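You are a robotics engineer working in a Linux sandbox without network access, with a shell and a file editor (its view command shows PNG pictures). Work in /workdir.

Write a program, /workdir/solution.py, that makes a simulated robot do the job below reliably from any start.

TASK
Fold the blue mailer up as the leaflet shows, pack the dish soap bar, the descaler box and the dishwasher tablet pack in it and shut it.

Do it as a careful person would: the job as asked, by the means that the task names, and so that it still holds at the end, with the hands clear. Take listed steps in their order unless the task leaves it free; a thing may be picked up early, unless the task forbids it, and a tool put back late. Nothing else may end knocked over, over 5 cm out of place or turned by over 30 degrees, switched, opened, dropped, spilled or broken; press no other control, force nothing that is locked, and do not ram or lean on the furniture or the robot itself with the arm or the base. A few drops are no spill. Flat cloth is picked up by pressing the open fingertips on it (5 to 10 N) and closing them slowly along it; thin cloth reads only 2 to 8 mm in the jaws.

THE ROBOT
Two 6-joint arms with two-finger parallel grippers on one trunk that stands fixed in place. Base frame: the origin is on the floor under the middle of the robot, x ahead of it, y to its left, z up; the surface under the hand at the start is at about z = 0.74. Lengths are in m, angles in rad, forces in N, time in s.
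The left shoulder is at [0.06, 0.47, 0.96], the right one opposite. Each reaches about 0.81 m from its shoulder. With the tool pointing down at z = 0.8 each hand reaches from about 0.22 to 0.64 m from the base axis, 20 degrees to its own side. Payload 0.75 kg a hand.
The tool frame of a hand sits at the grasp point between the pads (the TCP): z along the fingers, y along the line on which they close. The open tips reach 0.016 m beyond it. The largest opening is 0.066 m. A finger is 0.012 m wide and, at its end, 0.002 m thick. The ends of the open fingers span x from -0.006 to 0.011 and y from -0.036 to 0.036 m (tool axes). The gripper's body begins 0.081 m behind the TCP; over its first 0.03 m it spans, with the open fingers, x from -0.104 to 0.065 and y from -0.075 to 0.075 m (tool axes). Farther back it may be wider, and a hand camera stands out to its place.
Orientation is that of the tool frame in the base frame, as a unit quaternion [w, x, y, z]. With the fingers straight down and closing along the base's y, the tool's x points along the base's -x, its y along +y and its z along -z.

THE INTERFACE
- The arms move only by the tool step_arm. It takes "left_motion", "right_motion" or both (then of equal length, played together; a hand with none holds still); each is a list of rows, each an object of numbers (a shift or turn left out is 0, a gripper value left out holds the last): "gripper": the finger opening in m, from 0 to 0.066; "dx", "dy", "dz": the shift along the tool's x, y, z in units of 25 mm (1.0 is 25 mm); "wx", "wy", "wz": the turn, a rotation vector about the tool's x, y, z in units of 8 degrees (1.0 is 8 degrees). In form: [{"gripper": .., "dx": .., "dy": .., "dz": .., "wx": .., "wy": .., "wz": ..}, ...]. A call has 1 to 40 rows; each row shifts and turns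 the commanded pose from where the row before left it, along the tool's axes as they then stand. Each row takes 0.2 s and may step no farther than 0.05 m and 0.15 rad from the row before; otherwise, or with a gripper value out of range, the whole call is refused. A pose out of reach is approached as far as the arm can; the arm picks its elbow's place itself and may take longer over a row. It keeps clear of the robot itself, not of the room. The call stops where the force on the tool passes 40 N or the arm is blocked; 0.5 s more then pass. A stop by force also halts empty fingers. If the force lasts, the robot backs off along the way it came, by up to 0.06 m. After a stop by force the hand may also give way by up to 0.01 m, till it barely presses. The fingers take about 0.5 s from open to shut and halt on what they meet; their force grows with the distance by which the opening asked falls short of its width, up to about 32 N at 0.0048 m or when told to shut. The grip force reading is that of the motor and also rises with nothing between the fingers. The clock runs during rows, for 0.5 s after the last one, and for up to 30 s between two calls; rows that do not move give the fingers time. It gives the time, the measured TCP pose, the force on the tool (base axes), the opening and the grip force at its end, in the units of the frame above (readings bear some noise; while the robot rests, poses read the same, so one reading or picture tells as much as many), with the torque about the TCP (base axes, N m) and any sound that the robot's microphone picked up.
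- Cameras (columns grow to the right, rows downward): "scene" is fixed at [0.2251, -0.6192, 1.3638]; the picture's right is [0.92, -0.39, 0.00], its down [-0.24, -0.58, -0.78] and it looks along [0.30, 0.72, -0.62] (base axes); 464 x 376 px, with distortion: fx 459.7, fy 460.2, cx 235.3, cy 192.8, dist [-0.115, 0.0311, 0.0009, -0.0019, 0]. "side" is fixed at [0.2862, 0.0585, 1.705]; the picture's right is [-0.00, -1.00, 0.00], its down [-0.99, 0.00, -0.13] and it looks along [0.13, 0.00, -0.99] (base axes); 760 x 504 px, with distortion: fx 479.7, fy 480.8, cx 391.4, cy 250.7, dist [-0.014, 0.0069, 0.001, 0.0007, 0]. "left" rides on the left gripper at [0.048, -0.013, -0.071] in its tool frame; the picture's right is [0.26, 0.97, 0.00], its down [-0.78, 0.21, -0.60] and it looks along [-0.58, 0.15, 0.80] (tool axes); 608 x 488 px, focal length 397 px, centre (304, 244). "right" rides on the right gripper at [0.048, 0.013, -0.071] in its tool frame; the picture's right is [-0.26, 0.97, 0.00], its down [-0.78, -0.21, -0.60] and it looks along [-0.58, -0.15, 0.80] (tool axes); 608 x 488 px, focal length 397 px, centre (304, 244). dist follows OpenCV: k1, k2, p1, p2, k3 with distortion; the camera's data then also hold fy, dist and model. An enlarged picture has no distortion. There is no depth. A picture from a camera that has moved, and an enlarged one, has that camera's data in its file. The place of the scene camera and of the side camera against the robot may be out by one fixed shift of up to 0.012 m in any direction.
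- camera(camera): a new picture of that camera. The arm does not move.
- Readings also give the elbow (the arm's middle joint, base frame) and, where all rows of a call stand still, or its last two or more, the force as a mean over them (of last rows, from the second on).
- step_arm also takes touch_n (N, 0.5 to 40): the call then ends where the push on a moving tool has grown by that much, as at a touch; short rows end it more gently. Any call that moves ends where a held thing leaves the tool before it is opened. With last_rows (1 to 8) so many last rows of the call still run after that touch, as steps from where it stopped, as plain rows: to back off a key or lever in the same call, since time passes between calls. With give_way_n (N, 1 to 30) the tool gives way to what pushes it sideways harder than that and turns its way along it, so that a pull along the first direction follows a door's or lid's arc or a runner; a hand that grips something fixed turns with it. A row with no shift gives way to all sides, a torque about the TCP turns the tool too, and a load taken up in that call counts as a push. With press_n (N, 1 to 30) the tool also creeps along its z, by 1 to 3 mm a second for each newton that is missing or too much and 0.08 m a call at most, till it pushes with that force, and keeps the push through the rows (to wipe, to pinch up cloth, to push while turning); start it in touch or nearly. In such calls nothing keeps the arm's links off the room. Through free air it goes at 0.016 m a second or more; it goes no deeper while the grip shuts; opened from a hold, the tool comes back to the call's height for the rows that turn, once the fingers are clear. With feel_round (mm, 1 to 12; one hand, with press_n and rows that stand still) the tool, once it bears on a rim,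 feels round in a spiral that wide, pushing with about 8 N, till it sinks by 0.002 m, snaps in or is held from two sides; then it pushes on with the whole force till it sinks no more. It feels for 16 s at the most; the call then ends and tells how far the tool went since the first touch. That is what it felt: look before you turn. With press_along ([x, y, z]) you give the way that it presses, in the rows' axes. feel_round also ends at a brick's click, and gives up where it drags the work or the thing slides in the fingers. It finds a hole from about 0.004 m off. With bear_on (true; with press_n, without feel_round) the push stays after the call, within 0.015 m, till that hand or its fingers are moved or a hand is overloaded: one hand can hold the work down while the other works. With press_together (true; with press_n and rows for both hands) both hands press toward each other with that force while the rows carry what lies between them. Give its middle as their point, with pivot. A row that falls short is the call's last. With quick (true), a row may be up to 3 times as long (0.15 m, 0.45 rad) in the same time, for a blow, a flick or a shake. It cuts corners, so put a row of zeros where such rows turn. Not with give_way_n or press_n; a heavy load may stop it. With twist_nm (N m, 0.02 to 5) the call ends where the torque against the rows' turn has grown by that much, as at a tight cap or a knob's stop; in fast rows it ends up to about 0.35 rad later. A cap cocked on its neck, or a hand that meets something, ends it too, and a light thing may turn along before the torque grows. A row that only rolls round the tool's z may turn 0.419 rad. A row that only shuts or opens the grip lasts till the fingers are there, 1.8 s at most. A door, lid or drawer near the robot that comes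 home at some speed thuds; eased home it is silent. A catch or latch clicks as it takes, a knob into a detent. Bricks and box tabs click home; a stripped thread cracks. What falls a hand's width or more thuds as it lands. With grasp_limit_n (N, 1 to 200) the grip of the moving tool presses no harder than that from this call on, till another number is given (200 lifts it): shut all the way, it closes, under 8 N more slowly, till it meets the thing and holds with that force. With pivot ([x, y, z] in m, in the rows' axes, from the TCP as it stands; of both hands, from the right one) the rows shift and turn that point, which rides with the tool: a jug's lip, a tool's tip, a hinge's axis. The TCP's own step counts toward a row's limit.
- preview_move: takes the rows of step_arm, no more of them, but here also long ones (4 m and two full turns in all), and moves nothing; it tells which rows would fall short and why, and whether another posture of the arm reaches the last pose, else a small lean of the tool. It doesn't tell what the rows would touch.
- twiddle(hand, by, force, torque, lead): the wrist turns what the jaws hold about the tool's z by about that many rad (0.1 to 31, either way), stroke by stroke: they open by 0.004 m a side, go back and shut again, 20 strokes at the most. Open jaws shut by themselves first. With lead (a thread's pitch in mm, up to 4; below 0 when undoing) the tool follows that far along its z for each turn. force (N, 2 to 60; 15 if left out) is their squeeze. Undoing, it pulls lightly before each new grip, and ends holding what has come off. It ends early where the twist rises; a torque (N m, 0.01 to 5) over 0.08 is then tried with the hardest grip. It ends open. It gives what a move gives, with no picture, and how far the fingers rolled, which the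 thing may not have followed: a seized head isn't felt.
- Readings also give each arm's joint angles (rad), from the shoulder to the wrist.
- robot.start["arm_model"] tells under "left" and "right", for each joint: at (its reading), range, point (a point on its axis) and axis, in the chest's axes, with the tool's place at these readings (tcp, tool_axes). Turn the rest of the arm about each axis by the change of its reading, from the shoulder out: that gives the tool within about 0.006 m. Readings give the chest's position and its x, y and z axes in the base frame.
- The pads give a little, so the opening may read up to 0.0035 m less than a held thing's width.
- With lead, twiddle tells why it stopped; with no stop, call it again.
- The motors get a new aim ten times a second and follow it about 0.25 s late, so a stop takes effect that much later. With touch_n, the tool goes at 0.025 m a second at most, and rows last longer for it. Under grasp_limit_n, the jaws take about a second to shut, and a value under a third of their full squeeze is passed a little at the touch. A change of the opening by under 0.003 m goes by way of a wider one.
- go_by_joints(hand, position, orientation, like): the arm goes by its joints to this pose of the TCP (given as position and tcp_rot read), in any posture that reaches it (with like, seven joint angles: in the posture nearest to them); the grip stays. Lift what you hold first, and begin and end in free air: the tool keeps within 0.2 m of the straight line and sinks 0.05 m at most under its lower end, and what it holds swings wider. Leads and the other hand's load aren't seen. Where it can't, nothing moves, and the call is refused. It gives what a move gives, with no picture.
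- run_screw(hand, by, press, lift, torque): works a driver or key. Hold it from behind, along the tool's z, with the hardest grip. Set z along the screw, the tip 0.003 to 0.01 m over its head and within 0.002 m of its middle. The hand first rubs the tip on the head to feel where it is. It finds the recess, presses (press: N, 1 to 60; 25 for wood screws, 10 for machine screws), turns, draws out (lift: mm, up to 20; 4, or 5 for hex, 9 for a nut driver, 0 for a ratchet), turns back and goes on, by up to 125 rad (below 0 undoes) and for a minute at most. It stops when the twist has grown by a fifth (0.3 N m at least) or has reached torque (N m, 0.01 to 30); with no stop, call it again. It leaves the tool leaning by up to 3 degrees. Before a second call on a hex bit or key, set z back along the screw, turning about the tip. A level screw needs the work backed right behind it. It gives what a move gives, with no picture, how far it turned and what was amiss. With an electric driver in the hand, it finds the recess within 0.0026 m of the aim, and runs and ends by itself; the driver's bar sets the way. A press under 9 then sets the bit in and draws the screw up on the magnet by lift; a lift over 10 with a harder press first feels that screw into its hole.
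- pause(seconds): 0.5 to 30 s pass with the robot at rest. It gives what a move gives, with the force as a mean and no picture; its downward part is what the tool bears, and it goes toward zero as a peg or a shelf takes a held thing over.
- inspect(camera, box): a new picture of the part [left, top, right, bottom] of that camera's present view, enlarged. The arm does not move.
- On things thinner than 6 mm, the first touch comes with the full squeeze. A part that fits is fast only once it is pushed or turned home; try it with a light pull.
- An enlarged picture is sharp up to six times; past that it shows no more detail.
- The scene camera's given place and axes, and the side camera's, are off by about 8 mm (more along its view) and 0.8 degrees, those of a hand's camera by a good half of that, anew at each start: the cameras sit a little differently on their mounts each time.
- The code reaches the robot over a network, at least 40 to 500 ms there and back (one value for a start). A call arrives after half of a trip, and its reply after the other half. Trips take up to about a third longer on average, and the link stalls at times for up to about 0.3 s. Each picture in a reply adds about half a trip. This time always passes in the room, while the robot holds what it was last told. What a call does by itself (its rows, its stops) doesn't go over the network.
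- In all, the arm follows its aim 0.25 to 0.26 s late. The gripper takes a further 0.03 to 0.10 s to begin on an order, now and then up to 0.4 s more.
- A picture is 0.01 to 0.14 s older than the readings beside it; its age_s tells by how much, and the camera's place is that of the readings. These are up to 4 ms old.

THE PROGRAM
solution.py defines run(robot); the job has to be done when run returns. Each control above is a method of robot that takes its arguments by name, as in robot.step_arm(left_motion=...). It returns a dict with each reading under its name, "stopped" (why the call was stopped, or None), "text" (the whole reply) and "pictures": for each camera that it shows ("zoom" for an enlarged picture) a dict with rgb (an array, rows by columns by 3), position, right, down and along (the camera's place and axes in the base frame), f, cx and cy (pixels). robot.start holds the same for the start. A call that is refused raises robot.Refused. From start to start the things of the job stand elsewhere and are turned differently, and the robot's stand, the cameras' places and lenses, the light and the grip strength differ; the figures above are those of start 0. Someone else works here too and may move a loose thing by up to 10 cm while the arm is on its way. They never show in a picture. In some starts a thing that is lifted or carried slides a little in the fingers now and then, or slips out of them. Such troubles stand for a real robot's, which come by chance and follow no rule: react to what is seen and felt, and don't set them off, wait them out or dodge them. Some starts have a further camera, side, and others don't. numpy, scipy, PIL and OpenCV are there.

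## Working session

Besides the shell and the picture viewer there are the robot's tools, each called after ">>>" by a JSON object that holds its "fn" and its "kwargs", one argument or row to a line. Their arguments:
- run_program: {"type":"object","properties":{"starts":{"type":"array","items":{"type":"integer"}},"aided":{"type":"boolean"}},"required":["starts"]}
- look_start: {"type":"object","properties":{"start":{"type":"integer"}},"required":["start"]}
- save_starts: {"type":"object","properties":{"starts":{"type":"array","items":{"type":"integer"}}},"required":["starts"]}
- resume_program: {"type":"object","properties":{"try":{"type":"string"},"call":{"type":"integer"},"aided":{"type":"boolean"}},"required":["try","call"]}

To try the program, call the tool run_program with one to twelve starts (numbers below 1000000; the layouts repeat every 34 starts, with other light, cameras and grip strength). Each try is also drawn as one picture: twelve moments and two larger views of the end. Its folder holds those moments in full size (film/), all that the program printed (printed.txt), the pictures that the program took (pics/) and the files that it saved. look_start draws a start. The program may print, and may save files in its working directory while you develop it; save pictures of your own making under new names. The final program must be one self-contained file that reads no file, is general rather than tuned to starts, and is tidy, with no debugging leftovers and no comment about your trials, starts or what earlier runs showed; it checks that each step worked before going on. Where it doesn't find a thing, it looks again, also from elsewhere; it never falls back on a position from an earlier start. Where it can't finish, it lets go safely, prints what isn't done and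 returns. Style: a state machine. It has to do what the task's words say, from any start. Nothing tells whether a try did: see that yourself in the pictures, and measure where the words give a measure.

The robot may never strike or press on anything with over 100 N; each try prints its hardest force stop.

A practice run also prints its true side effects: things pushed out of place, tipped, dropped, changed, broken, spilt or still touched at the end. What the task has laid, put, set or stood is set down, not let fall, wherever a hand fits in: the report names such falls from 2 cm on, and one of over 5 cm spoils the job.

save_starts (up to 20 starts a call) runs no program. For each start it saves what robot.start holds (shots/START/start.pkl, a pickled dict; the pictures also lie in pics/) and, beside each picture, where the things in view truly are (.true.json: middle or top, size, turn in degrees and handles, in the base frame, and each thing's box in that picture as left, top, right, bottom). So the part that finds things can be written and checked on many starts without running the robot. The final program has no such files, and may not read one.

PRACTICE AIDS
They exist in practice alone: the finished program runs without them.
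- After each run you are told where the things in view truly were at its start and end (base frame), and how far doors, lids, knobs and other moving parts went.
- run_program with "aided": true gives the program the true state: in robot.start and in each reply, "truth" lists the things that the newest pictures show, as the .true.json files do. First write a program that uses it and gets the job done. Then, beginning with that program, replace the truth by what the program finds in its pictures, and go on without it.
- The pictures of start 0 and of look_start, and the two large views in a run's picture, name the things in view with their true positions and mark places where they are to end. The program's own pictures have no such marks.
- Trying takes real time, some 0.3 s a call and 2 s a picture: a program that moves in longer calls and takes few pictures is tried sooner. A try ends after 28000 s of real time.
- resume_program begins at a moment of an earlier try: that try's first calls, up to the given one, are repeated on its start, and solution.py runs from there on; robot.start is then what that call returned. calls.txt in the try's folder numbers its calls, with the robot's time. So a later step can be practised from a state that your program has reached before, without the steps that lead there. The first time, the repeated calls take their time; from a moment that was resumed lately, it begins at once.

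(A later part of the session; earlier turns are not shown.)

```bash
cd /workdir; cat dev/final/10_geometry.py dev/final/20_arm.py dev/final/30_mailer.py dev/final/40_view.py
```

```text
"""Fold the blue mailer, pack the soap, the descaler and the tablet pack in it, and shut it.

Lengths are in mm, with z counted from the table top. Angles are in degrees, joint angles in radians.
The mailer's frame lies under the middle of its base, with x toward the lid and y to the left.
A side is +1 (left) or -1 (right); an end is +1 (back) or -1 (front).
"""
import itertools
from functools import partial

import cv2
import numpy as np
from scipy import ndimage
from scipy.spatial import cKDTree
from scipy.spatial.transform import Rotation

LEFT, RIGHT = 1, -1
BACK, FRONT = 1, -1
SIDES = {LEFT: "left", RIGHT: "right"}
ENDS = {BACK: "back", FRONT: "front"}
X, Y, Z = np.eye(3)
TABLE_TOP = np.array([0, 0, 0.74])


class Trouble(Exception):
    """A step could not be done as planned."""


# ---------------------------------------------------------------- geometry

def sin(degrees):
    return np.sin(np.radians(degrees))


def cos(degrees):
    return np.cos(np.radians(degrees))


def unit(v):
    return np.asarray(v, float) / np.linalg.norm(v)


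def in_mm(point):
    return (np.asarray(point, float) - TABLE_TOP) * 1000


def rotation(vector):
    return cv2.Rodrigues(np.asarray(vector, float))[0]


def rotation_vector(matrix):
    return Rotation.from_matrix(matrix).as_rotvec()


def pose(axes, origin):
    T = np.eye(4)
    T[:3, :3], T[:3, 3] = axes, origin
    return T


def shift(x=0, y=0, z=0):
    return pose(np.eye(3), [x, y, z])


def turn(axis, degrees, about=(0, 0, 0)):
    axes = rotation(np.radians(degrees) * np.asarray(axis))
    return pose(axes, about - axes @ about)


def on_table(x, y, yaw=0):
    return shift(x, y) @ turn(Z, yaw)


def place_of(T):
    """x, y and yaw of a pose."""
    return np.array([T[0, 3], T[1, 3], np.degrees(np.arctan2(T[1, 0], T[0, 0]))])


def inverse(T):
    return pose(T[:3, :3].T, -T[:3, :3].T @ T[:3, 3])


def apply(T, points):
    return np.asarray(points) @ T[:3, :3].T + T[:3, 3]


def axes_from(z, x):
    z = unit(z)
    x = unit(x - z * np.dot(x, z))
    return np.stack([x, np.cross(z, x), z], 1)


def difference(A, B):
    """The shift and the rotation vector that lead from A to B, in the common frame."""
    return np.r_[B[:3, 3] - A[:3, 3], rotation_vector(B[:3, :3] @ A[:3, :3].T)]


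def is_near(A, B, mm, degrees):
    step = difference(A, B)
    return np.linalg.norm(step[:3]) < mm and np.linalg.norm(step[3:]) < np.radians(degrees)


def displaced(T, step):
    return pose(rotation(step[3:]) @ T[:3, :3], T[:3, 3] + step[:3])


def line(A, B, pace, swing=0.1):
    """Poses from A (left out) to B, no more than pace mm and swing rad apart."""
    step = difference(A, B)
    n = int(np.ceil(max(np.linalg.norm(step[:3]) / pace, np.linalg.norm(step[3:]) / swing, 1)))
    return [displaced(A, step * (i + 1) / n) for i in range(n)]


def grid(*axes):
    return np.stack(np.meshgrid(*axes, indexing="ij"), -1).astype(float)


def block(x, y, z, spacing=10):
    """Points on the surface of a box."""
    points = grid(*[np.linspace(a, b, int((b - a) / spacing) + 2) for a, b in (x, y, z)])
    surface = np.ones(points.shape[:3], bool)
    surface[1:-1, 1:-1, 1:-1] = False
    return points[surface]


# ---------------------------------------------------------------- the arms

FINGERTIP = np.array([3.5, 0, 16])
OPEN = 66


def finger_points():
    points = []
    for z in np.r_[16, 12, np.arange(6, -82, -7.0)]:
        xs = np.interp(z, [-66, -58, 16], [-29, -28, -1.5]), np.interp(z, [-81, -62, -52, -36, 16], [16, 27, 27, 17, 8.5])
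        ys = np.interp(z, [-81, 16], [6, 0]), np.interp(z, [-81, -42, 16], [27, 24, 1.8])
        points += [(x, y, z) for x in np.linspace(*xs, 3) for y in ys]
    return np.array(points)


FINGER = finger_points()
GRIPPER_BODY = np.vstack([block((-25, 15), (-75, 75), (-110, -81), 14), block((15, 30), (-45, 45), (-110, -81), 20),
                          block((-104, -55), (-22, 22), (-145, -83), 16), block((-32, 28), (-30, 30), (-230, -110), 22)])


def hand_points(side, opening):
    """Points on the surface of a gripper, in its tool frame."""
    finger = FINGER + opening / 2 * Y
    camera = block((42, 65), (-12, 12), (-90, -65), 13) - side * 13 * Y
    return np.vstack([finger, finger * [1, -1, 1], GRIPPER_BODY, camera])


class Arm:
    """One arm: its kinematics, where it truly is, and the orders that make its soft joints follow an aim."""

    JOINTS = [0, 1, 3, 4, 5, 6]
    FRICTION_LAG = np.radians([0.25, 0.27, 0.24, 0.12, 0.15, 0.3])
    SAG = np.radians([0, 1.0, 0.98, 3.5, 0.7, 0])
    STIFFNESS = np.array([45, 265, 227, 12, 60, 12.0])
    PER_METRE = np.array([1e-3, 1e-3, 1e-3, 1, 1, 1])

    def __init__(self, start, side):
        self.side, self.name = side, SIDES[side]
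        model = start["arm_model"][self.name]
        chest = pose(np.array(start["chest axes"], float).T, in_mm(start["chest position"]))
        self.rest, self.limits, points, axes = (np.array(model[key], float)[self.JOINTS]
                                                for key in ("at", "range", "point", "axis"))
        self.points = apply(chest, 1000 * points)
        self.axes = np.array([unit(chest[:3, :3] @ axis) for axis in axes])
        self.tool = pose(Rotation.from_matrix(chest[:3, :3] @ np.array(model["tool_axes"]).T).as_matrix(),
                         apply(chest, 1000 * np.array(model["tcp"])))
        self.cross = np.array([np.cross(np.eye(3), axis) for axis in self.axes])
        self.offsets, self.base = np.zeros(6), np.eye(4)
        self.read(start)
        self.grip = self.opening
        self.camera = self.given_camera = inverse(self.read_pose) @ camera_pose(start["pictures"][self.name])
        self.held = np.zeros((0, 3))
        self.forget_orders()

    def read(self, reply):
        w, x, y, z = reply[self.name + "_tcp_rot"]
        self.read_pose = pose(Rotation.from_quat([x, y, z, w]).as_matrix(), in_mm(reply[self.name + "_position"]))
        self.joints, _ = self.solve(self.read_pose, np.array(reply[self.name + "_joint angles"])[self.JOINTS])
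        self.opening = 1000 * reply[self.name + "_opening"]

    def forget_orders(self):
        """Take the place where the arm is as its aim, as the robot does after a stop."""
        self.goal = self.joints.copy()
        self.drift, self.trim, self.load = np.zeros(6), np.zeros(6), np.zeros(3)
        self.order = self.order_for(self.goal)
        self.anchored = False

    def chain(self, q):
        """The tool's pose, and each joint's point and axis."""
        angle = (q - self.rest)[:, None, None]
        turns = np.eye(3) + np.sin(angle) * self.cross + (1 - np.cos(angle)) * self.cross @ self.cross
        R, p, points, axes = np.eye(3), np.zeros(3), [], []
        for joint, point, axis in zip(turns, self.points, self.axes):
            points.append(R @ point + p)
            axes.append(R @ axis)
            R, p = R @ joint, p + R @ (point - joint @ point)
        return pose(R, p) @ self.tool, np.array(points), np.array(axes)

    def solve(self, target, q):
        for _ in range(25):
            T, points, axes = self.chain(q)
            error = difference(T, target) * self.PER_METRE
            if np.abs(error).max() < 2e-5:
                break
            J = np.hstack([np.cross(axes, T[:3, 3] - points), axes]).T * self.PER_METRE[:, None]
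            step = np.linalg.solve(J.T @ J + 1e-5 * np.eye(6), J.T @ error)
            q = q + step * min(1, 0.4 / np.abs(step).max())
        return q, np.abs(error).max() < 1e-3

    def pose_at(self, q):
        return self.base @ self.chain(q + self.offsets)[0]

    @property
    def pose(self):
        return self.pose_at(self.joints)

    @property
    def aim(self):
        return self.pose_at(self.goal)

    def allows(self, q, margin=0.03):
        return bool((q > self.limits[:, 0] + margin).all() and (q < self.limits[:, 1] - margin).all())

    def posture(self, target, reach=615):
        """Joint readings that put the tool at target with the wrist bent its usual way, or None."""
        target = inverse(self.base) @ target
        if np.linalg.norm(apply(target, -200 * Z) - self.points[1]) > reach:
            return None
        for roll, spin in ((0, 0), (1.3, -2), (-1.3, 2)):
            q, found = self.solve(target, np.array([0.9, 0.4, 1.8, roll, 0.9, spin]))
            if q[4] < 0:
                q, found = self.solve(target, q + [0, 0, 0, np.pi, -2 * q[4], np.pi])
            q = (q - self.offsets + np.pi) % (2 * np.pi) - np.pi
            if found and self.allows(q):
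                return q
        return None

    def is_easy(self, target):
        """Whether the arm reaches target with room to spare in all joints."""
        q = self.posture(target, 603)
        return q is not None and q[4] > 0.25 and self.allows(q, 0.1)

    def trace(self, poses):
        """Joint readings along poses that follow on from the present aim."""
        q, path = self.goal + self.offsets, []
        for T in poses:
            q, found = self.solve(inverse(self.base) @ T, q)
            if not (found and self.allows(q - self.offsets)):
                raise Trouble(f"the {self.name} arm cannot reach {np.round(T[:3, 3])}")
            path.append(q - self.offsets)
        return path

    def order_for(self, q):
        """The joint angles to ask for so that the arm rests at q, bearing its weight and pushing with its load."""
        T, points, axes = self.chain(q)
        levers = [np.cross(axes, p - points) / 1000 for p in (points[2], points[4], apply(T, [-50, 0, -120]), T[:3, 3])]
        index = np.arange(6)
        sag = self.SAG * (0.6 * levers[0][:, 2] * (index < 2) + 1.12 * levers[1][:, 2] * (index < 3) + levers[2][:, 2])
        lag = self.FRICTION_LAG + 0.41 * np.abs(sag) * (index < 3)
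        return q + sag + levers[3] @ self.load / self.STIFFNESS + self.drift * lag + self.trim

    def subdivided(self, path, pace, swing):
        """The joint path with points put in, so that the tool steps no more than pace mm and swing rad."""
        points, a = [], self.goal
        for b in path:
            n = max(1, int(np.ceil(np.abs(b - a).max() / 0.22)))
            while True:
                part = np.linspace(a, b, n + 1)
                poses = [self.pose_at(q) for q in part]
                steps = np.array([difference(A, B) for A, B in zip(poses, poses[1:])])
                excess = max(np.linalg.norm(steps[:, :3], axis=1).max() / pace,
                             np.linalg.norm(steps[:, 3:], axis=1).max() / swing)
                if excess <= 1.02:
                    break
                n = max(n + 1, int(n * excess))
            points += list(part[1:])
            a = b
        return points

    def rows(self, path, load):
        """Rows for step_arm along a joint path, over which the push changes evenly to load (N, base axes)."""
        rows, before = [], self.chain(self.order)[0]
        for q, push in zip(path, np.linspace(self.load, load, len(path) + 1)[1:]):
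            self.drift = np.clip(self.drift + (q - self.goal) / 0.002, -1, 1)
            self.goal, self.load = q, push
            change = self.order_for(q) - self.order
            size = difference(before, self.chain(self.order + change)[0])
            self.order = self.order + change / max(1, np.linalg.norm(size[:3]) / 47, np.linalg.norm(size[3:]) / 0.143)
            after = self.chain(self.order)[0]
            step = inverse(before) @ after
            values = np.r_[step[:3, 3] / 25, np.degrees(rotation_vector(step[:3, :3])) / 8]
            rows.append(dict(zip(("dx", "dy", "dz", "wx", "wy", "wz"), values.tolist())))
            before = after
        return rows

    def learn(self):
        """Take up half of the error that is left after a free move."""
        self.trim = self.trim + np.where(np.abs(self.drift) > 0.9, 0.5 * (self.goal - self.joints), 0)

    def shape(self, q, opening=None):
        """Points on the gripper, on what it holds and on the forearm."""
        T, points, axes = self.chain(q + self.offsets)
        hand = np.vstack([hand_points(self.side, self.grip if opening is None else opening), self.held])
        across = axes_from(axes[3], axes[4])
        ring = 35 * np.array([[cos(a), sin(a), 0] for a in range(0, 360, 45)]) @ across.T
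        spine = points[4] - np.arange(0, 300, 30)[:, None] * across[:, 2] * np.sign(across[:, 2] @ (points[4] - points[2]))
        return apply(self.base, np.vstack([apply(T, hand), (spine[:, None] + ring).reshape(-1, 3)]))


# ---------------------------------------------------------------- the mailer

CARD = 2.8
HALF_DEPTH, HALF_WIDTH = 45.55, 83.3
WALL, WALL_TOP, LID = 63, 6.85, 87.6
EAR_CREASE, EAR_END = 79.9, 121
WING_CREASE, TUCK_CREASE = 72.3, 196


def panel_table():
    """For each panel: its parent, its outline on the flat blank, and a point and the direction of its crease."""
    def mirrored(half):
        return half + [(x, -y) for x, y in half[::-1]]

    table = {
        "base": (None, mirrored([(-45.55, 83.3), (45.55, 83.3)]), (0, 0), (1, 0)),
        "front": ("base", mirrored([(-97, 2), (-101, 8.5), (-107.8, 11.3), (-107.8, 79.9), (-45.55, 79.9)]),
                  (-45.55, 0), (0, 1)),
        "back": ("base", mirrored([(45.55, 79.9), (108.4, 79.9)]), (45.55, 0), (0, -1)),
        "lid": ("back", mirrored([(108.4, 72.3), (196, 72.3)]), (108.4, 0), (0, -1)),
        "tuck": ("lid", mirrored([(196, 67.2), (230, 67.2), (239, 65.5), (246.3, 60.6), (251, 53.5), (252.7, 45)]),
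                 (196, 0), (0, -1))}
    outer = [(-45.5, 83.3), (-46.7, 89.5), (-46.7, 146.3), (46.7, 146.3), (46.7, 89.5), (45.5, 83.3)]
    top = [(-42.4, 146.3), (-42.3, 153.15), (42.3, 153.15), (42.4, 146.3)]
    inner = [(-42.3, 153.15), (-39.2, 213.9), (39.2, 213.9), (42.3, 153.15)]
    ear = [(49, 79.9), (49, 116.6), (53.2, 121), (90.3, 121), (104.9, 96), (106, 79.9)]
    wing = [(111.7, 72.3), (112.8, 81), (117.2, 92.8), (124.9, 104), (136.5, 116.2), (148.5, 125.6), (170.2, 125.6),
            (189.6, 72.3)]
    for k, side in SIDES.items():
        for name, parent, outline in (("outer", "base", outer), ("top", side + " outer", top),
                                      ("inner", side + " top", inner), ("back ear", "back", ear),
                                      ("front ear", "front", [(-x, y) for x, y in ear[::-1]]), ("wing", "lid", wing)):
            table[f"{side} {name}"] = (parent, [(x, k * y) for x, y in outline[::k]], (0, k * outline[0][1]), (k, 0))
    return table


PANELS = panel_table()
NAMES = list(PANELS)
OUTLINES = [np.array(outline) for _, outline, _, _ in PANELS.values()]
CREASE_POINTS = np.array([[*point, 0] for _, _, point, _ in PANELS.values()], float)
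CREASE_AXES = np.array([[*axis, 0] for _, _, _, axis in PANELS.values()], float)


def hinges_above(name):
    return [] if name == "base" else [name] + hinges_above(PANELS[name][0])


MOVED_BY = np.array([[hinge in hinges_above(name) for hinge in NAMES] for name in NAMES])


def panel_poses(angles):
    """For each panel, the transform from the flat blank to the mailer's frame."""
    poses = {"base": shift(z=CARD / 2)}
    for name, point, axis in zip(NAMES[1:], CREASE_POINTS[1:], CREASE_AXES[1:]):
        poses[name] = poses[PANELS[name][0]] @ turn(axis, angles.get(name, 0), point)
    return poses


def panel_map():
    labels = np.full((1040, 1040), 255, np.uint8)
    for index, outline in enumerate(OUTLINES):
        cv2.fillPoly(labels, [np.int32((outline[:, ::-1] * 2 + 520) * 16)], index, shift=4)
    return labels


PANEL_MAP = panel_map()


def panel_at(points):
    """Index of the panel at points of the flat blank; 255 beside it."""
    cells = np.clip(np.rint(points[..., :2] * 2 + 520), 0, 1039).astype(int)
    return PANEL_MAP[cells[..., 0], cells[..., 1]]


def edge_samples(spacing=4):
    """Points along the panels' edges: panel index, place, outward normal, and whether the edge is a cut one."""
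    rows = []
    for index, outline in enumerate(OUTLINES):
        for a, b in zip(outline, np.roll(outline, -1, 0)):
            along, count = unit(b - a), max(1, int(np.linalg.norm(b - a) / spacing))
            for point in a + (b - a) * (np.arange(count)[:, None] + 0.5) / count:
                at_tab = abs(point[0]) < 12 and abs(point[1]) > 213
                if not at_tab:
                    rows.append([index, *point, -along[1], along[0]])
    rows = np.array(rows)
    return rows[:, 0].astype(int), rows[:, 1:3], rows[:, 3:], panel_at(rows[:, 1:3] + 1.2 * rows[:, 3:]) == 255


EDGE_PANEL, EDGE_POINT, EDGE_NORMAL, EDGE_IS_CUT = edge_samples()
CARD_POINTS = np.vstack([grid(np.arange(-108, 253, 6), np.arange(-213, 214, 6), [0]).reshape(-1, 3),
                         np.c_[EDGE_POINT - 0.6 * EDGE_NORMAL, 0 * EDGE_PANEL]])
CARD_POINTS = CARD_POINTS[panel_at(CARD_POINTS) < 255]


class Mailer:
    """What is known of the mailer: its pose on the table and the angle of each crease."""

    def __init__(self, frame, angles=None):
        self.frame = frame
        self.angles = {name: 0.0 for name in NAMES[1:]} | (angles or {})

    def changed(self, frame=None, **angles):
        return Mailer(self.frame if frame is None else frame, self.angles | angles)

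    def poses(self):
        return self.frame @ np.array(list(panel_poses(self.angles).values()))

    def points(self):
        T = self.poses()[panel_at(CARD_POINTS)]
        return np.einsum("nij,nj->ni", T[:, :3, :3], CARD_POINTS) + T[:, :3, 3]

    def first_hit(self, eye, rays):
        """How many ray lengths from the eye each ray meets a face of the card; infinity if it does not."""
        poses = self.poses()
        origins = np.einsum("pji,pj->pi", poses[:, :3, :3], eye - poses[:, :3, 3])[:, None]
        directions = rays @ poses[:, :3, :3]
        slope = np.where(np.abs(directions[..., 2]) > 1e-9, directions[..., 2], 1e-9)
        reach = (np.sign(origins[..., 2]) * CARD / 2 - origins[..., 2]) / slope
        inside = panel_at(origins[..., :2] + reach[..., None] * directions[..., :2]) == np.arange(len(NAMES))[:, None]
        return np.where(inside & (reach > 0), reach, np.inf).min(0)


# ---------------------------------------------------------------- pictures

def camera_pose(picture):
    axes = Rotation.from_matrix(np.stack([picture["right"], picture["down"], picture["along"]], 1)).as_matrix()
    return pose(axes, in_mm(picture["position"]))


def sample(image, pixels):
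    flat = np.float32(pixels).reshape(len(pixels), -1, 2)
    return cv2.remap(image, flat[..., 0], flat[..., 1], cv2.INTER_LINEAR, borderValue=0).reshape(pixels.shape[:-1])


class View:
    """A picture with its camera, and its pixels sorted by colour against that of the table's wood."""

    def __init__(self, picture, source, joints=None):
        self.source, self.joints = source, joints
        self.pose = self.given_pose = camera_pose(picture)
        self.focal, self.centre = picture["f"], np.array([picture["cx"], picture["cy"]]) - 0.5
        rgb = picture["rgb"]
        if picture.get("dist") is not None:
            def matrix(fy):
                return np.array([[self.focal, 0, self.centre[0]], [0, fy, self.centre[1]], [0, 0, 1]])
            rgb = cv2.undistort(rgb, matrix(picture.get("fy", self.focal)), np.array(picture["dist"], float), None,
                                matrix(self.focal))
        self.size = np.array(rgb.shape[1::-1])
        red, green, blue = cv2.split(cv2.GaussianBlur(np.float32(rgb), (0, 0), 0.7) + 8)
        self.contrast = blue - red
        blueness, greenness, light = np.log(blue / red), np.log(green / red), (red + green + blue) / 3
        warm = (blueness < -0.12) & (greenness > -0.4) & (red > 70)
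        middle, _ = self.project(grid(np.arange(300, 540, 3), np.arange(-310, 230, 3), [0]).reshape(-1, 3))
        u, v = np.int32(middle[self.contains(middle)]).T
        if warm[v, u].sum() > 100:
            wood = v[warm[v, u]], u[warm[v, u]]
        else:
            wood = blueness <= np.percentile(blueness, 15)
        self.blueness, greenness = blueness - np.median(blueness[wood]), greenness - np.median(greenness[wood])
        self.tint = greenness - 0.3 * self.blueness
        self.light = light / np.median(light[wood])
        self.neutral = 0.9 * np.clip(-np.median(blueness[wood]), 0.33, 0.65)
        self.blue = np.float32((self.blueness > self.neutral + 0.28) & (greenness > 0.25))
        self.wood = np.float32((self.blueness < 0.5 * self.neutral) & (np.abs(self.tint) < 0.05) & (self.light > 0.3))
        self.ground = np.float32((self.blueness < 0.25) & (self.light > 0.25)
                                 | (self.blueness < self.neutral + 0.15) & (self.light > 0.85))

    @property
    def eye(self):
        return self.pose[:3, 3]

    def project(self, points):
        local = (points - self.eye) @ self.pose[:3, :3]
        depth = np.maximum(local[..., 2], 1.0)
        return local[..., :2] / depth[..., None] * self.focal + self.centre, depth

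    def rays(self, pixels):
        return np.c_[(pixels - self.centre) / self.focal, np.ones(len(pixels))] @ self.pose[:3, :3].T

    def contains(self, pixels, margin=3):
        return ((pixels > margin) & (pixels < self.size - 1 - margin)).all(-1)

    def seen_at(self, image, points):
        return sample(image, self.project(points)[0])


def best_match(evidence, centre, span, height, shapes, cell, ring):
    """The place at which a flat shape ({yaw: outlines}) best fits the evidence.

    The evidence is a function of points: +1 on the thing, -1 beside it. Gives the pose, and how well the thing and a
    ring round it agree.
    """
    size = max(np.linalg.norm(outline, axis=1).max() for outlines in shapes.values() for outline in outlines)
    radius = int((size + ring) / cell) + 1
    xs, ys = (c + cell * np.arange(-radius - s // cell, radius + s // cell + 1) for c, s in zip(centre, span))
    seen = np.float32(evidence(grid(xs, ys, [height])[:, :, 0]))
    best = (-np.inf, None, 0, 0)
    for yaw, outlines in shapes.items():
        inside = np.zeros((2 * radius + 1,) * 2, np.uint8)
        for outline in outlines:
            cv2.fillPoly(inside, [np.int32((outline[:, ::-1] / cell + radius) * 16)], 1, shift=4)
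        around = cv2.dilate(inside, cv2.getStructuringElement(cv2.MORPH_ELLIPSE, (2 * int(ring / cell) + 1,) * 2)) - inside
        scores = cv2.matchTemplate(seen, np.float32(inside / inside.sum() - 0.6 * around / around.sum()), cv2.TM_CCORR)
        i, j = np.unravel_index(scores.argmax(), scores.shape)
        if scores[i, j] > best[0]:
            patch = seen[i:i + 2 * radius + 1, j:j + 2 * radius + 1]
            best = (scores[i, j], on_table(xs[i + radius], ys[j + radius], yaw), patch[inside > 0].mean(),
                    -patch[around > 0].mean())
    return best[1:]


def turned(outlines, yaws):
    return {yaw: [outline @ turn(Z, yaw)[:2, :2].T for outline in outlines] for yaw in yaws}


def card_evidence(views):
    def evidence(points):
        votes = np.array([view.seen_at(view.blue - view.wood, points) for view in views])
        return votes.sum(0) / np.maximum(np.abs(votes).sum(0), 1)
    return evidence


def match_edges(view, mailer, reach):
    """Pair the card's edges that should show with the nearest change from blue to ground, within reach mm.

    Gives the points, their panels, the direction in space in which each was measured, and by how many mm it is off.
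    """
    T = mailer.poses()[EDGE_PANEL]
    face = T[:, :3, 2] * np.sign(((view.eye - T[:, :3, 3]) * T[:, :3, 2]).sum(1))[:, None]
    points = np.einsum("nij,nj->ni", T[:, :3, :2], EDGE_POINT) + T[:, :3, 3] + face * CARD / 2
    outward = np.einsum("nij,nj->ni", T[:, :3, :2], EDGE_NORMAL)
    pixels, depth = view.project(points)
    sight = (points - view.eye) / np.linalg.norm(points - view.eye, axis=1)[:, None]
    across = np.cross(sight, np.cross(outward, face))
    across *= np.sign((across * outward).sum(1))[:, None] / (np.linalg.norm(across, axis=1)[:, None] + 1e-9)
    normal = (across @ view.pose[:3, :2])
    mm_per_pixel = depth / view.focal * np.linalg.norm(normal, axis=1)
    normal /= np.linalg.norm(normal, axis=1)[:, None] + 1e-9
    use = np.flatnonzero(view.contains(pixels) & (depth > 40) & ((sight * face).sum(1) < -0.15))
    shows = np.abs(mailer.first_hit(view.eye, points[use] - 1.5 * outward[use] - view.eye) - 1) * depth[use] < 1.5
    free = np.isinf(mailer.first_hit(view.eye, points[use] + 3.5 * across[use] - view.eye))
    cut_shows = EDGE_IS_CUT[use] & (-(sight * outward).sum(1) * CARD / mm_per_pixel > 3)[use]
    use = use[shows & (free | cut_shows)]
    if len(use) == 0:
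        return points[use], EDGE_PANEL[use], across[use], np.zeros(0)
    span = np.clip(reach / np.median(mm_per_pixel[use]), 3, 70)
    offsets, width = np.linspace(-span, span, 49), max(1.0, span / 24)

    def profile(image, lead):
        return sample(image, pixels[use, None] + (offsets + lead * width)[:, None] * normal[use, None])

    step = profile(view.contrast, -1) - profile(view.contrast, 1)
    peak = step >= ndimage.maximum_filter1d(step, 2 * int(2.5 * width * 24 / span) + 1, axis=1)
    beyond = np.maximum(profile(view.ground, 2.5), profile(view.ground, 5))
    valid = peak & (step > 10) & (profile(view.blue, -2.5) > 0.5) & (beyond > 0.5)
    valid[:, [0, -1]] = False
    nearest = np.where(valid, np.abs(offsets), np.inf).argmin(1)
    found = valid.any(1)
    use = use[found]
    return points[use], EDGE_PANEL[use], across[use], offsets[nearest[found]] * mm_per_pixel[use]


def robust_weights(misses, reach):
    return 1 / (1 + (misses / max(reach / 4, 0.5)) ** 2)
```

```bash
cd /workdir; cat dev/final/50_calibration.py dev/final/55_items.py dev/final/60_room.py dev/final/70_body.py
```

```text
# ---------------------------------------------------------------- calibration on the flat blank

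def find_blank(views):
    """The flat blank's pose, to within the error of the cameras."""
    frame, inside, _ = best_match(card_evidence(views), (390, 0), (220, 320), CARD, turned(OUTLINES, range(-90, 91, 4)), 5, 25)
    return frame if inside > 0.45 else None


def sight_blank(view, frame):
    """The camera's pose against the flat blank and how sharply that is known, or None if too little of it shows."""
    x, y, yaw = place_of(frame)
    shapes = turned(OUTLINES, yaw + np.arange(-10, 11, 2))
    seeming, inside, _ = best_match(card_evidence([view]), (x, y), (48, 48), CARD, shapes, 3, 20)
    if inside < 0.1:
        return None
    blank, given = Mailer(seeming), view.pose
    prior = np.diag(1 / np.r_[[10] * 3, [0.06] * 3] ** 2)
    for reach in (14, 10, 7, 5, 3, 2, 1.5, 1.5):
        points, _, across, misses = match_edges(view, blank, reach)
        J = -np.hstack([across, np.cross(points - view.eye, across)])
        weighted = J.T * robust_weights(misses, reach)
        information = weighted @ J
        step = np.linalg.solve(information + prior, weighted @ misses - prior @ difference(given, view.pose))
        view.pose = displaced(view.pose, step)
    relative, view.pose = inverse(seeming) @ view.pose, given
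    if (np.abs(misses) < 1).sum() < 50 or np.median(np.abs(misses)) > 0.6:
        return None
    spread = np.linalg.inv(information + prior / 100) + np.diag(np.r_[[0.35] * 3, [0.0014] * 3] ** 2)
    return relative, np.linalg.cholesky(np.linalg.inv(spread)).T


def calibrate(arms, views, frame):
    """Fit the arms' errors, the cameras' places and the blank's pose to all sightings of the blank.

    Sets the arms and the views; gives the blank's pose and how many sightings of each camera agree with it.
    """
    sightings = [(view, *sighting) for view in views if (sighting := sight_blank(view, frame))]
    by_name = {arm.name: arm for arm in arms.values()}
    given = {name: arm.given_camera for name, arm in by_name.items()}
    given |= {view.source: view.given_pose for view in views if view.joints is None}
    hand, fixed = [5] * 3 + [0.006] * 3, [6] * 3 + [0.01] * 3
    spread = np.r_[[40, 40, 10], np.tile([0.017, 0.005, 0.005, 0.045, 0.03, 0.05, 6, 2.5, 1, 0.005, 0.006, 1e-6], 2),
                   hand, hand, fixed * (len(given) - 2)]
    upright = {name: arm.posture(pose(axes_from(-Z, -X), [350, 0, 100])) + arm.offsets for name, arm in by_name.items()}

    def unpack(values):
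        values = values * spread
        errors = {name: (row[:6], shift(*arm.points[1]) @ displaced(np.eye(4), row[6:]) @ shift(*-arm.points[1]))
                  for (name, arm), row in zip(by_name.items(), values[3:27].reshape(2, 12))}
        cameras = {name: displaced(T, step) for (name, T), step in zip(given.items(), values[27:].reshape(-1, 6))}
        return on_table(*(place_of(frame) + values[:3])), errors, cameras

    def tool(name, joints, errors):
        offsets, base = errors[name]
        return base @ by_name[name].chain(joints + offsets)[0]

    def eye(view, errors, cameras):
        return cameras[view.source] if view.joints is None else tool(view.source, view.joints, errors) @ cameras[view.source]

    def residuals(values):
        blank, errors, cameras = unpack(values)
        seen = [sharpness @ difference(blank @ relative, eye(view, errors, cameras)) for view, relative, sharpness in sightings]
        misread = [(tool(name, q, errors) - by_name[name].chain(q)[0])[:3, 3] / 3.5 for name, q in upright.items()]
        return np.concatenate(seen + misread + [values])

    values = np.zeros(len(spread))
    for _ in range(3):
        now, step = residuals(values), 0 * values
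        J = np.array([residuals(values + nudge) - now for nudge in 0.01 * np.eye(len(values))]).T / 0.01
        for scale in (100, 30, 15, 8, 5, 4, 4):
            misfits = np.linalg.norm((now + J @ step)[:6 * len(sightings)].reshape(-1, 6), axis=1)
            weighted = J.T * np.r_[np.repeat(1 / (1 + (misfits / scale) ** 2), 6), np.ones(len(now) - 6 * len(misfits))]
            step = -np.linalg.solve(weighted @ J, weighted @ now)
        values = values + step
    blank, errors, cameras = unpack(values)
    for name, arm in by_name.items():
        (arm.offsets, arm.base), arm.camera = errors[name], cameras[name]
    for view in views:
        view.pose = eye(view, errors, cameras)
    agreeing = [view.source for (view, _, _), misfit in zip(sightings, misfits) if misfit < 7]
    return blank, {name: agreeing.count(name) for name in given}
# ---------------------------------------------------------------- the things to pack

class Item:
    """A thing to pack: its size and colour, its place in the mailer, and where it was last seen."""

    def __init__(self, name, size, colour, berth):
        self.name, self.size, self.colour, self.berth = name, np.array(size, float), colour, np.array(berth, float)
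        self.frame, self.packed = None, False

    def corners(self):
        return grid([-0.5, 0.5], [-0.5, 0.5], [0, 1]).reshape(-1, 3) * self.size

    def points(self, frame=None):
        length, width, height = self.size
        return apply(self.frame if frame is None else frame,
                     block((-length / 2, length / 2), (-width / 2, width / 2), (0, height), 8))

    def lies_in(self, area):
        return area.query(self.points()[:, :2])[0].min() < 12

    def evidence(self, view):
        """+1 for a pixel of its colour, +0.2 for one that may be glare on it, -1 for a pixel of something else."""
        colours = {"yellow": (view.tint > 0.06) & (view.blueness < 0.25) & (view.light > 0.5),
                   "red": (view.tint < -0.09) & (view.light > 0.25),
                   "white": (np.abs(view.blueness / view.neutral - 1.1) < 0.55) & (view.light > 0.5)}
        own, glare = colours.pop(self.colour), colours.pop("white", False) & (view.light > 1.05)
        other = np.any([(view.blueness < 0.5 * view.neutral) & (view.light > 0.25), view.blue, *colours.values()], axis=0)
        return np.float32(np.select([own, glare, other], [1, 0.2, -1]))

    def search(self, views, room, centre, span):
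        """Find the top face in several pictures at once; gives its pose, or None."""
        def evidence(points):
            votes = np.array([view.seen_at(self.evidence(view), points) for view in views])
            weights = (votes != 0) + 1.5 * (votes > 0.9)
            return (weights * votes).sum(0) / np.maximum(weights.sum(0), 1) * room.on_table(points)

        shapes = turned([self.corners()[[0, 2, 6, 4], :2]], range(0, 180, 6))
        frame, inside, around = best_match(evidence, centre, span, self.size[2], shapes, 3, 21)
        self.scores = inside, around  # DEV
        return frame if inside > 0.3 and around > 0.3 else None

    def sight(self, view, near):
        """Fit the outline of the whole thing to one close picture; gives its pose, or None."""
        image, height = self.evidence(view), self.size[2]
        x, y, yaw = place_of(near)
        for span, yaws, cell in ((24, range(-30, 31, 5), 2), (4, np.arange(-4, 4.1, 1), 0.5)):
            shapes = {}
            for angle in yaw + np.array(yaws):
                rays = apply(on_table(x, y, angle), self.corners()) - view.eye
                level = view.eye + rays * ((height - view.eye[2]) / rays[:, 2:])
                shapes[angle] = [cv2.convexHull(np.float32(level[:, :2] - [x, y]))[:, 0]]
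            frame, inside, around = best_match(lambda points: view.seen_at(image, points), (x, y), (span, span), height,
                                               shapes, cell, 10)
            x, y, yaw = place_of(frame)
        self.scores = inside, around  # DEV
        return frame if inside > 0.45 and around > 0.55 else None


def things_to_pack():
    return [Item("descaler box", (68, 40, 17), "red", (2, 24, CARD)),
            Item("dishwasher tablet pack", (74, 42, 17), "white", (2, -23, CARD)),
            Item("dish soap bar", (72, 46, 18), "yellow", (2, 0, CARD + 17))]


# ---------------------------------------------------------------- the room

class Room:
    """The table's edges, and a map of what stands round the work place: the robot's stand, the rack, the leaflet."""

    CELL = 5
    XS, YS, ZS = np.arange(100, 801, CELL), np.arange(-560, 561, CELL), np.arange(0, 301, CELL)
    CELLS = grid(XS, YS, [0])[:, :, 0]
    STAND_EDGE, STAND_HEIGHT, RACK_HEIGHT, LEAFLET_SLOPE = 175, 80, 112, 2

    def __init__(self):
        self.front, self.right, self.rack = self.XS[0], self.YS[0], self.YS[-1]
        self.set_heights(np.zeros(self.CELLS.shape[:2]))

    def find_edges(self, views, blank):
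        """The table ends at a straight line beyond which all is greyer than the wood."""
        def step(points, outward):
            total = 0
            for view in views:
                beyond = points + 5 * outward
                greyer = view.seen_at(view.blueness, beyond) - view.seen_at(view.blueness, points - 5 * outward)
                floor = (view.seen_at(view.light, beyond) > 0.3) & (view.seen_at(view.blue, beyond) == 0)
                total += view.seen_at(view.wood, points - 5 * outward) * floor * np.clip(greyer - 0.04, 0, 0.15)
            return total

        x, y = blank[:2, 3]
        self.front = self.XS[(step(self.CELLS, -X).sum(1) * (self.XS < x - 40)).argmax()]
        self.right = self.YS[(step(self.CELLS, -Y).sum(0) * (self.YS < y - 150)).argmax()]

    def on_table(self, points, margin=0):
        return (points[..., 0] > self.front + margin) & (points[..., 1] > self.right + margin)

    def find_obstacles(self, views, loose):
        """Whatever hides the wood and is not one of the loose things (given as points) is in the way."""
        wood = sum(view.seen_at(view.wood, self.CELLS) for view in views)
        other = sum(view.seen_at((1 - view.wood) * (view.light > 0.6), self.CELLS) for view in views)
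        taken = cKDTree(loose[:, :2]).query(self.CELLS[..., :2])[0] < 14
        blocked = self.on_table(self.CELLS, 10) & ~taken & (wood < np.maximum(other, 0.5))
        blocked &= ndimage.binary_opening(blocked, np.ones((5, 5)), border_value=1)
        beside = blocked & (np.abs(self.CELLS[..., 0] - 420) < 100) & (self.CELLS[..., 1] > 180)
        self.rack = self.CELLS[beside, 1].min(initial=self.YS[-1])
        heights = self.LEAFLET_SLOPE * self.CELL * np.cumsum(blocked, axis=0) * blocked
        self.set_heights(np.where(self.YS > self.rack - 15, self.RACK_HEIGHT * blocked, heights))

    def set_heights(self, heights):
        self.heights = heights
        solid = self.ZS < np.where(self.XS[:, None] <= self.STAND_EDGE, self.STAND_HEIGHT, heights)[..., None]
        self.distance = np.int16(self.CELL * (ndimage.distance_transform_edt(~solid) - ndimage.distance_transform_edt(solid)))

    def clearance(self, points):
        cells = np.rint((points - [self.XS[0], self.YS[0], 0]) / self.CELL).astype(int)
        cells = np.clip(cells, 0, np.array(self.distance.shape) - 1)
        return self.distance[tuple(cells.T)].min() - self.CELL / 2


# ---------------------------------------------------------------- moving and looking

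class Body:
    """Both arms and the cameras."""

    def __init__(self, robot):
        self.robot = robot
        self.arms = {side: Arm(robot.start, side) for side in SIDES}
        self.fixed = {name: View(picture, name) for name, picture in robot.start["pictures"].items()
                      if name not in SIDES.values()}
        self.fixed_poses = {name: view.pose for name, view in self.fixed.items()}
        self.clicked = False

    def call(self, control, **arguments):
        try:
            return self.take(getattr(self.robot, control)(**arguments))
        except self.robot.Refused as refusal:
            for arm in self.arms.values():
                arm.forget_orders()
            raise Trouble(f"{control} was refused: {refusal}") from None

    def take(self, reply):
        for arm in self.arms.values():
            arm.read(reply)
        self.clicked |= "click" in str(reply.get("heard"))
        return reply

    def pause(self, seconds):
        self.call("pause", seconds=seconds)

    def play(self, paths, grips=None, loads=None, gradual=False, pace=30, swing=0.11, resumed=False, **options):
        """Run joint paths ({side: path}) together, changing grips (at once or gradually) and loads on the way."""
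        paths = {side: self.arms[side].subdivided(path, pace, swing) for side, path in paths.items()}
        loads = {side: np.array((loads or {}).get(side, arm.load), float) for side, arm in self.arms.items()}
        count = max(max(len(path), int(np.linalg.norm(loads[side] - self.arms[side].load) / 5) + 1)
                    for side, path in paths.items())
        motions = {}
        for side, path in paths.items():
            arm = self.arms[side]
            rows = motions[arm.name + "_motion"] = arm.rows(path + [path[-1]] * (count - len(path)), loads[side])
            if side in (grips or {}):
                end = grips[side]
                for row, opening in zip(rows, np.linspace(arm.grip, end, len(path) + 1)[1:] if gradual else [end]):
                    if opening == end or min(abs(opening - arm.grip), abs(opening - end)) > 3.2:
                        arm.grip, row["gripper"] = opening, float(opening) / 1000
        for first in range(0, count, 40):
            reply = self.call("step_arm", **{name: rows[first:first + 40] for name, rows in motions.items()}, **options)
            if reply["stopped"]:
                rest = {}
                for side, arm in self.arms.items():
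                    path = paths.get(side, [arm.goal])
                    rest[side] = path[int(np.argmin([np.linalg.norm(q - arm.joints) for q in path])):]
                    arm.forget_orders()
                if resumed or "held thing" not in reply["stopped"]:
                    raise Trouble(f"a move was stopped: {reply['stopped']}")
                return self.play(rest, grips, loads, gradual, pace, swing, True, **options)

    def move(self, targets, pace=20, **how):
        """Move tools ({side: poses}) in straight lines through the poses."""
        paths = {}
        for side, poses in targets.items():
            arm = self.arms[side]
            paths[side] = arm.trace([T for A, B in zip([arm.aim] + poses, poses) for T in line(A, B, pace)])
        self.play(paths, **how)

    def settle(self, side, times=1):
        """Bring a free hand nearer to its aim."""
        arm = self.arms[side]
        for _ in range(times):
            if np.linalg.norm(difference(arm.pose, arm.aim)[:3]) > 1:
                error = arm.goal - arm.joints
                arm.learn()
                arm.drift = np.where(np.abs(error) > 0.001, np.sign(error), 0)
                self.play({side: [arm.goal]})

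    def anchor(self, side):
        """Give a free arm its aim afresh, so that the rows that follow start from a known order."""
        arm = self.arms[side]
        T = arm.chain(arm.order)[0]
        x, y, z, w = Rotation.from_matrix(T[:3, :3]).as_quat().tolist()
        self.call("go_by_joints", hand=arm.name, position=(T[:3, 3] / 1000 + TABLE_TOP).tolist(),
                  orientation=[w, x, y, z], like=np.insert(arm.order, 2, 0).tolist())
        arm.anchored = True

    def hand_view(self, side):
        arm = self.arms[side]
        view = View(self.robot.camera(camera=arm.name)["pictures"][arm.name], arm.name, arm.joints)
        view.pose = arm.pose @ arm.camera
        return view

    def fixed_view(self, name, around=None, radius=0):
        """A picture of a fixed camera: all of it, or enlarged round a point."""
        if around is None:
            view = View(self.robot.camera(camera=name)["pictures"][name], name)
        else:
            whole = self.fixed[name]
            middle, depth = whole.project(np.asarray(around, float))
            half = np.minimum(whole.size / whole.size[1] * radius * whole.focal / depth, whole.size / 2)
            middle = np.clip(middle, half, whole.size - half)
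            box = np.int32(np.r_[middle - half, middle + half]).tolist()
            view = View(self.robot.inspect(camera=name, box=box)["pictures"]["zoom"], name)
        view.pose = self.fixed_poses[name]
        return view
```

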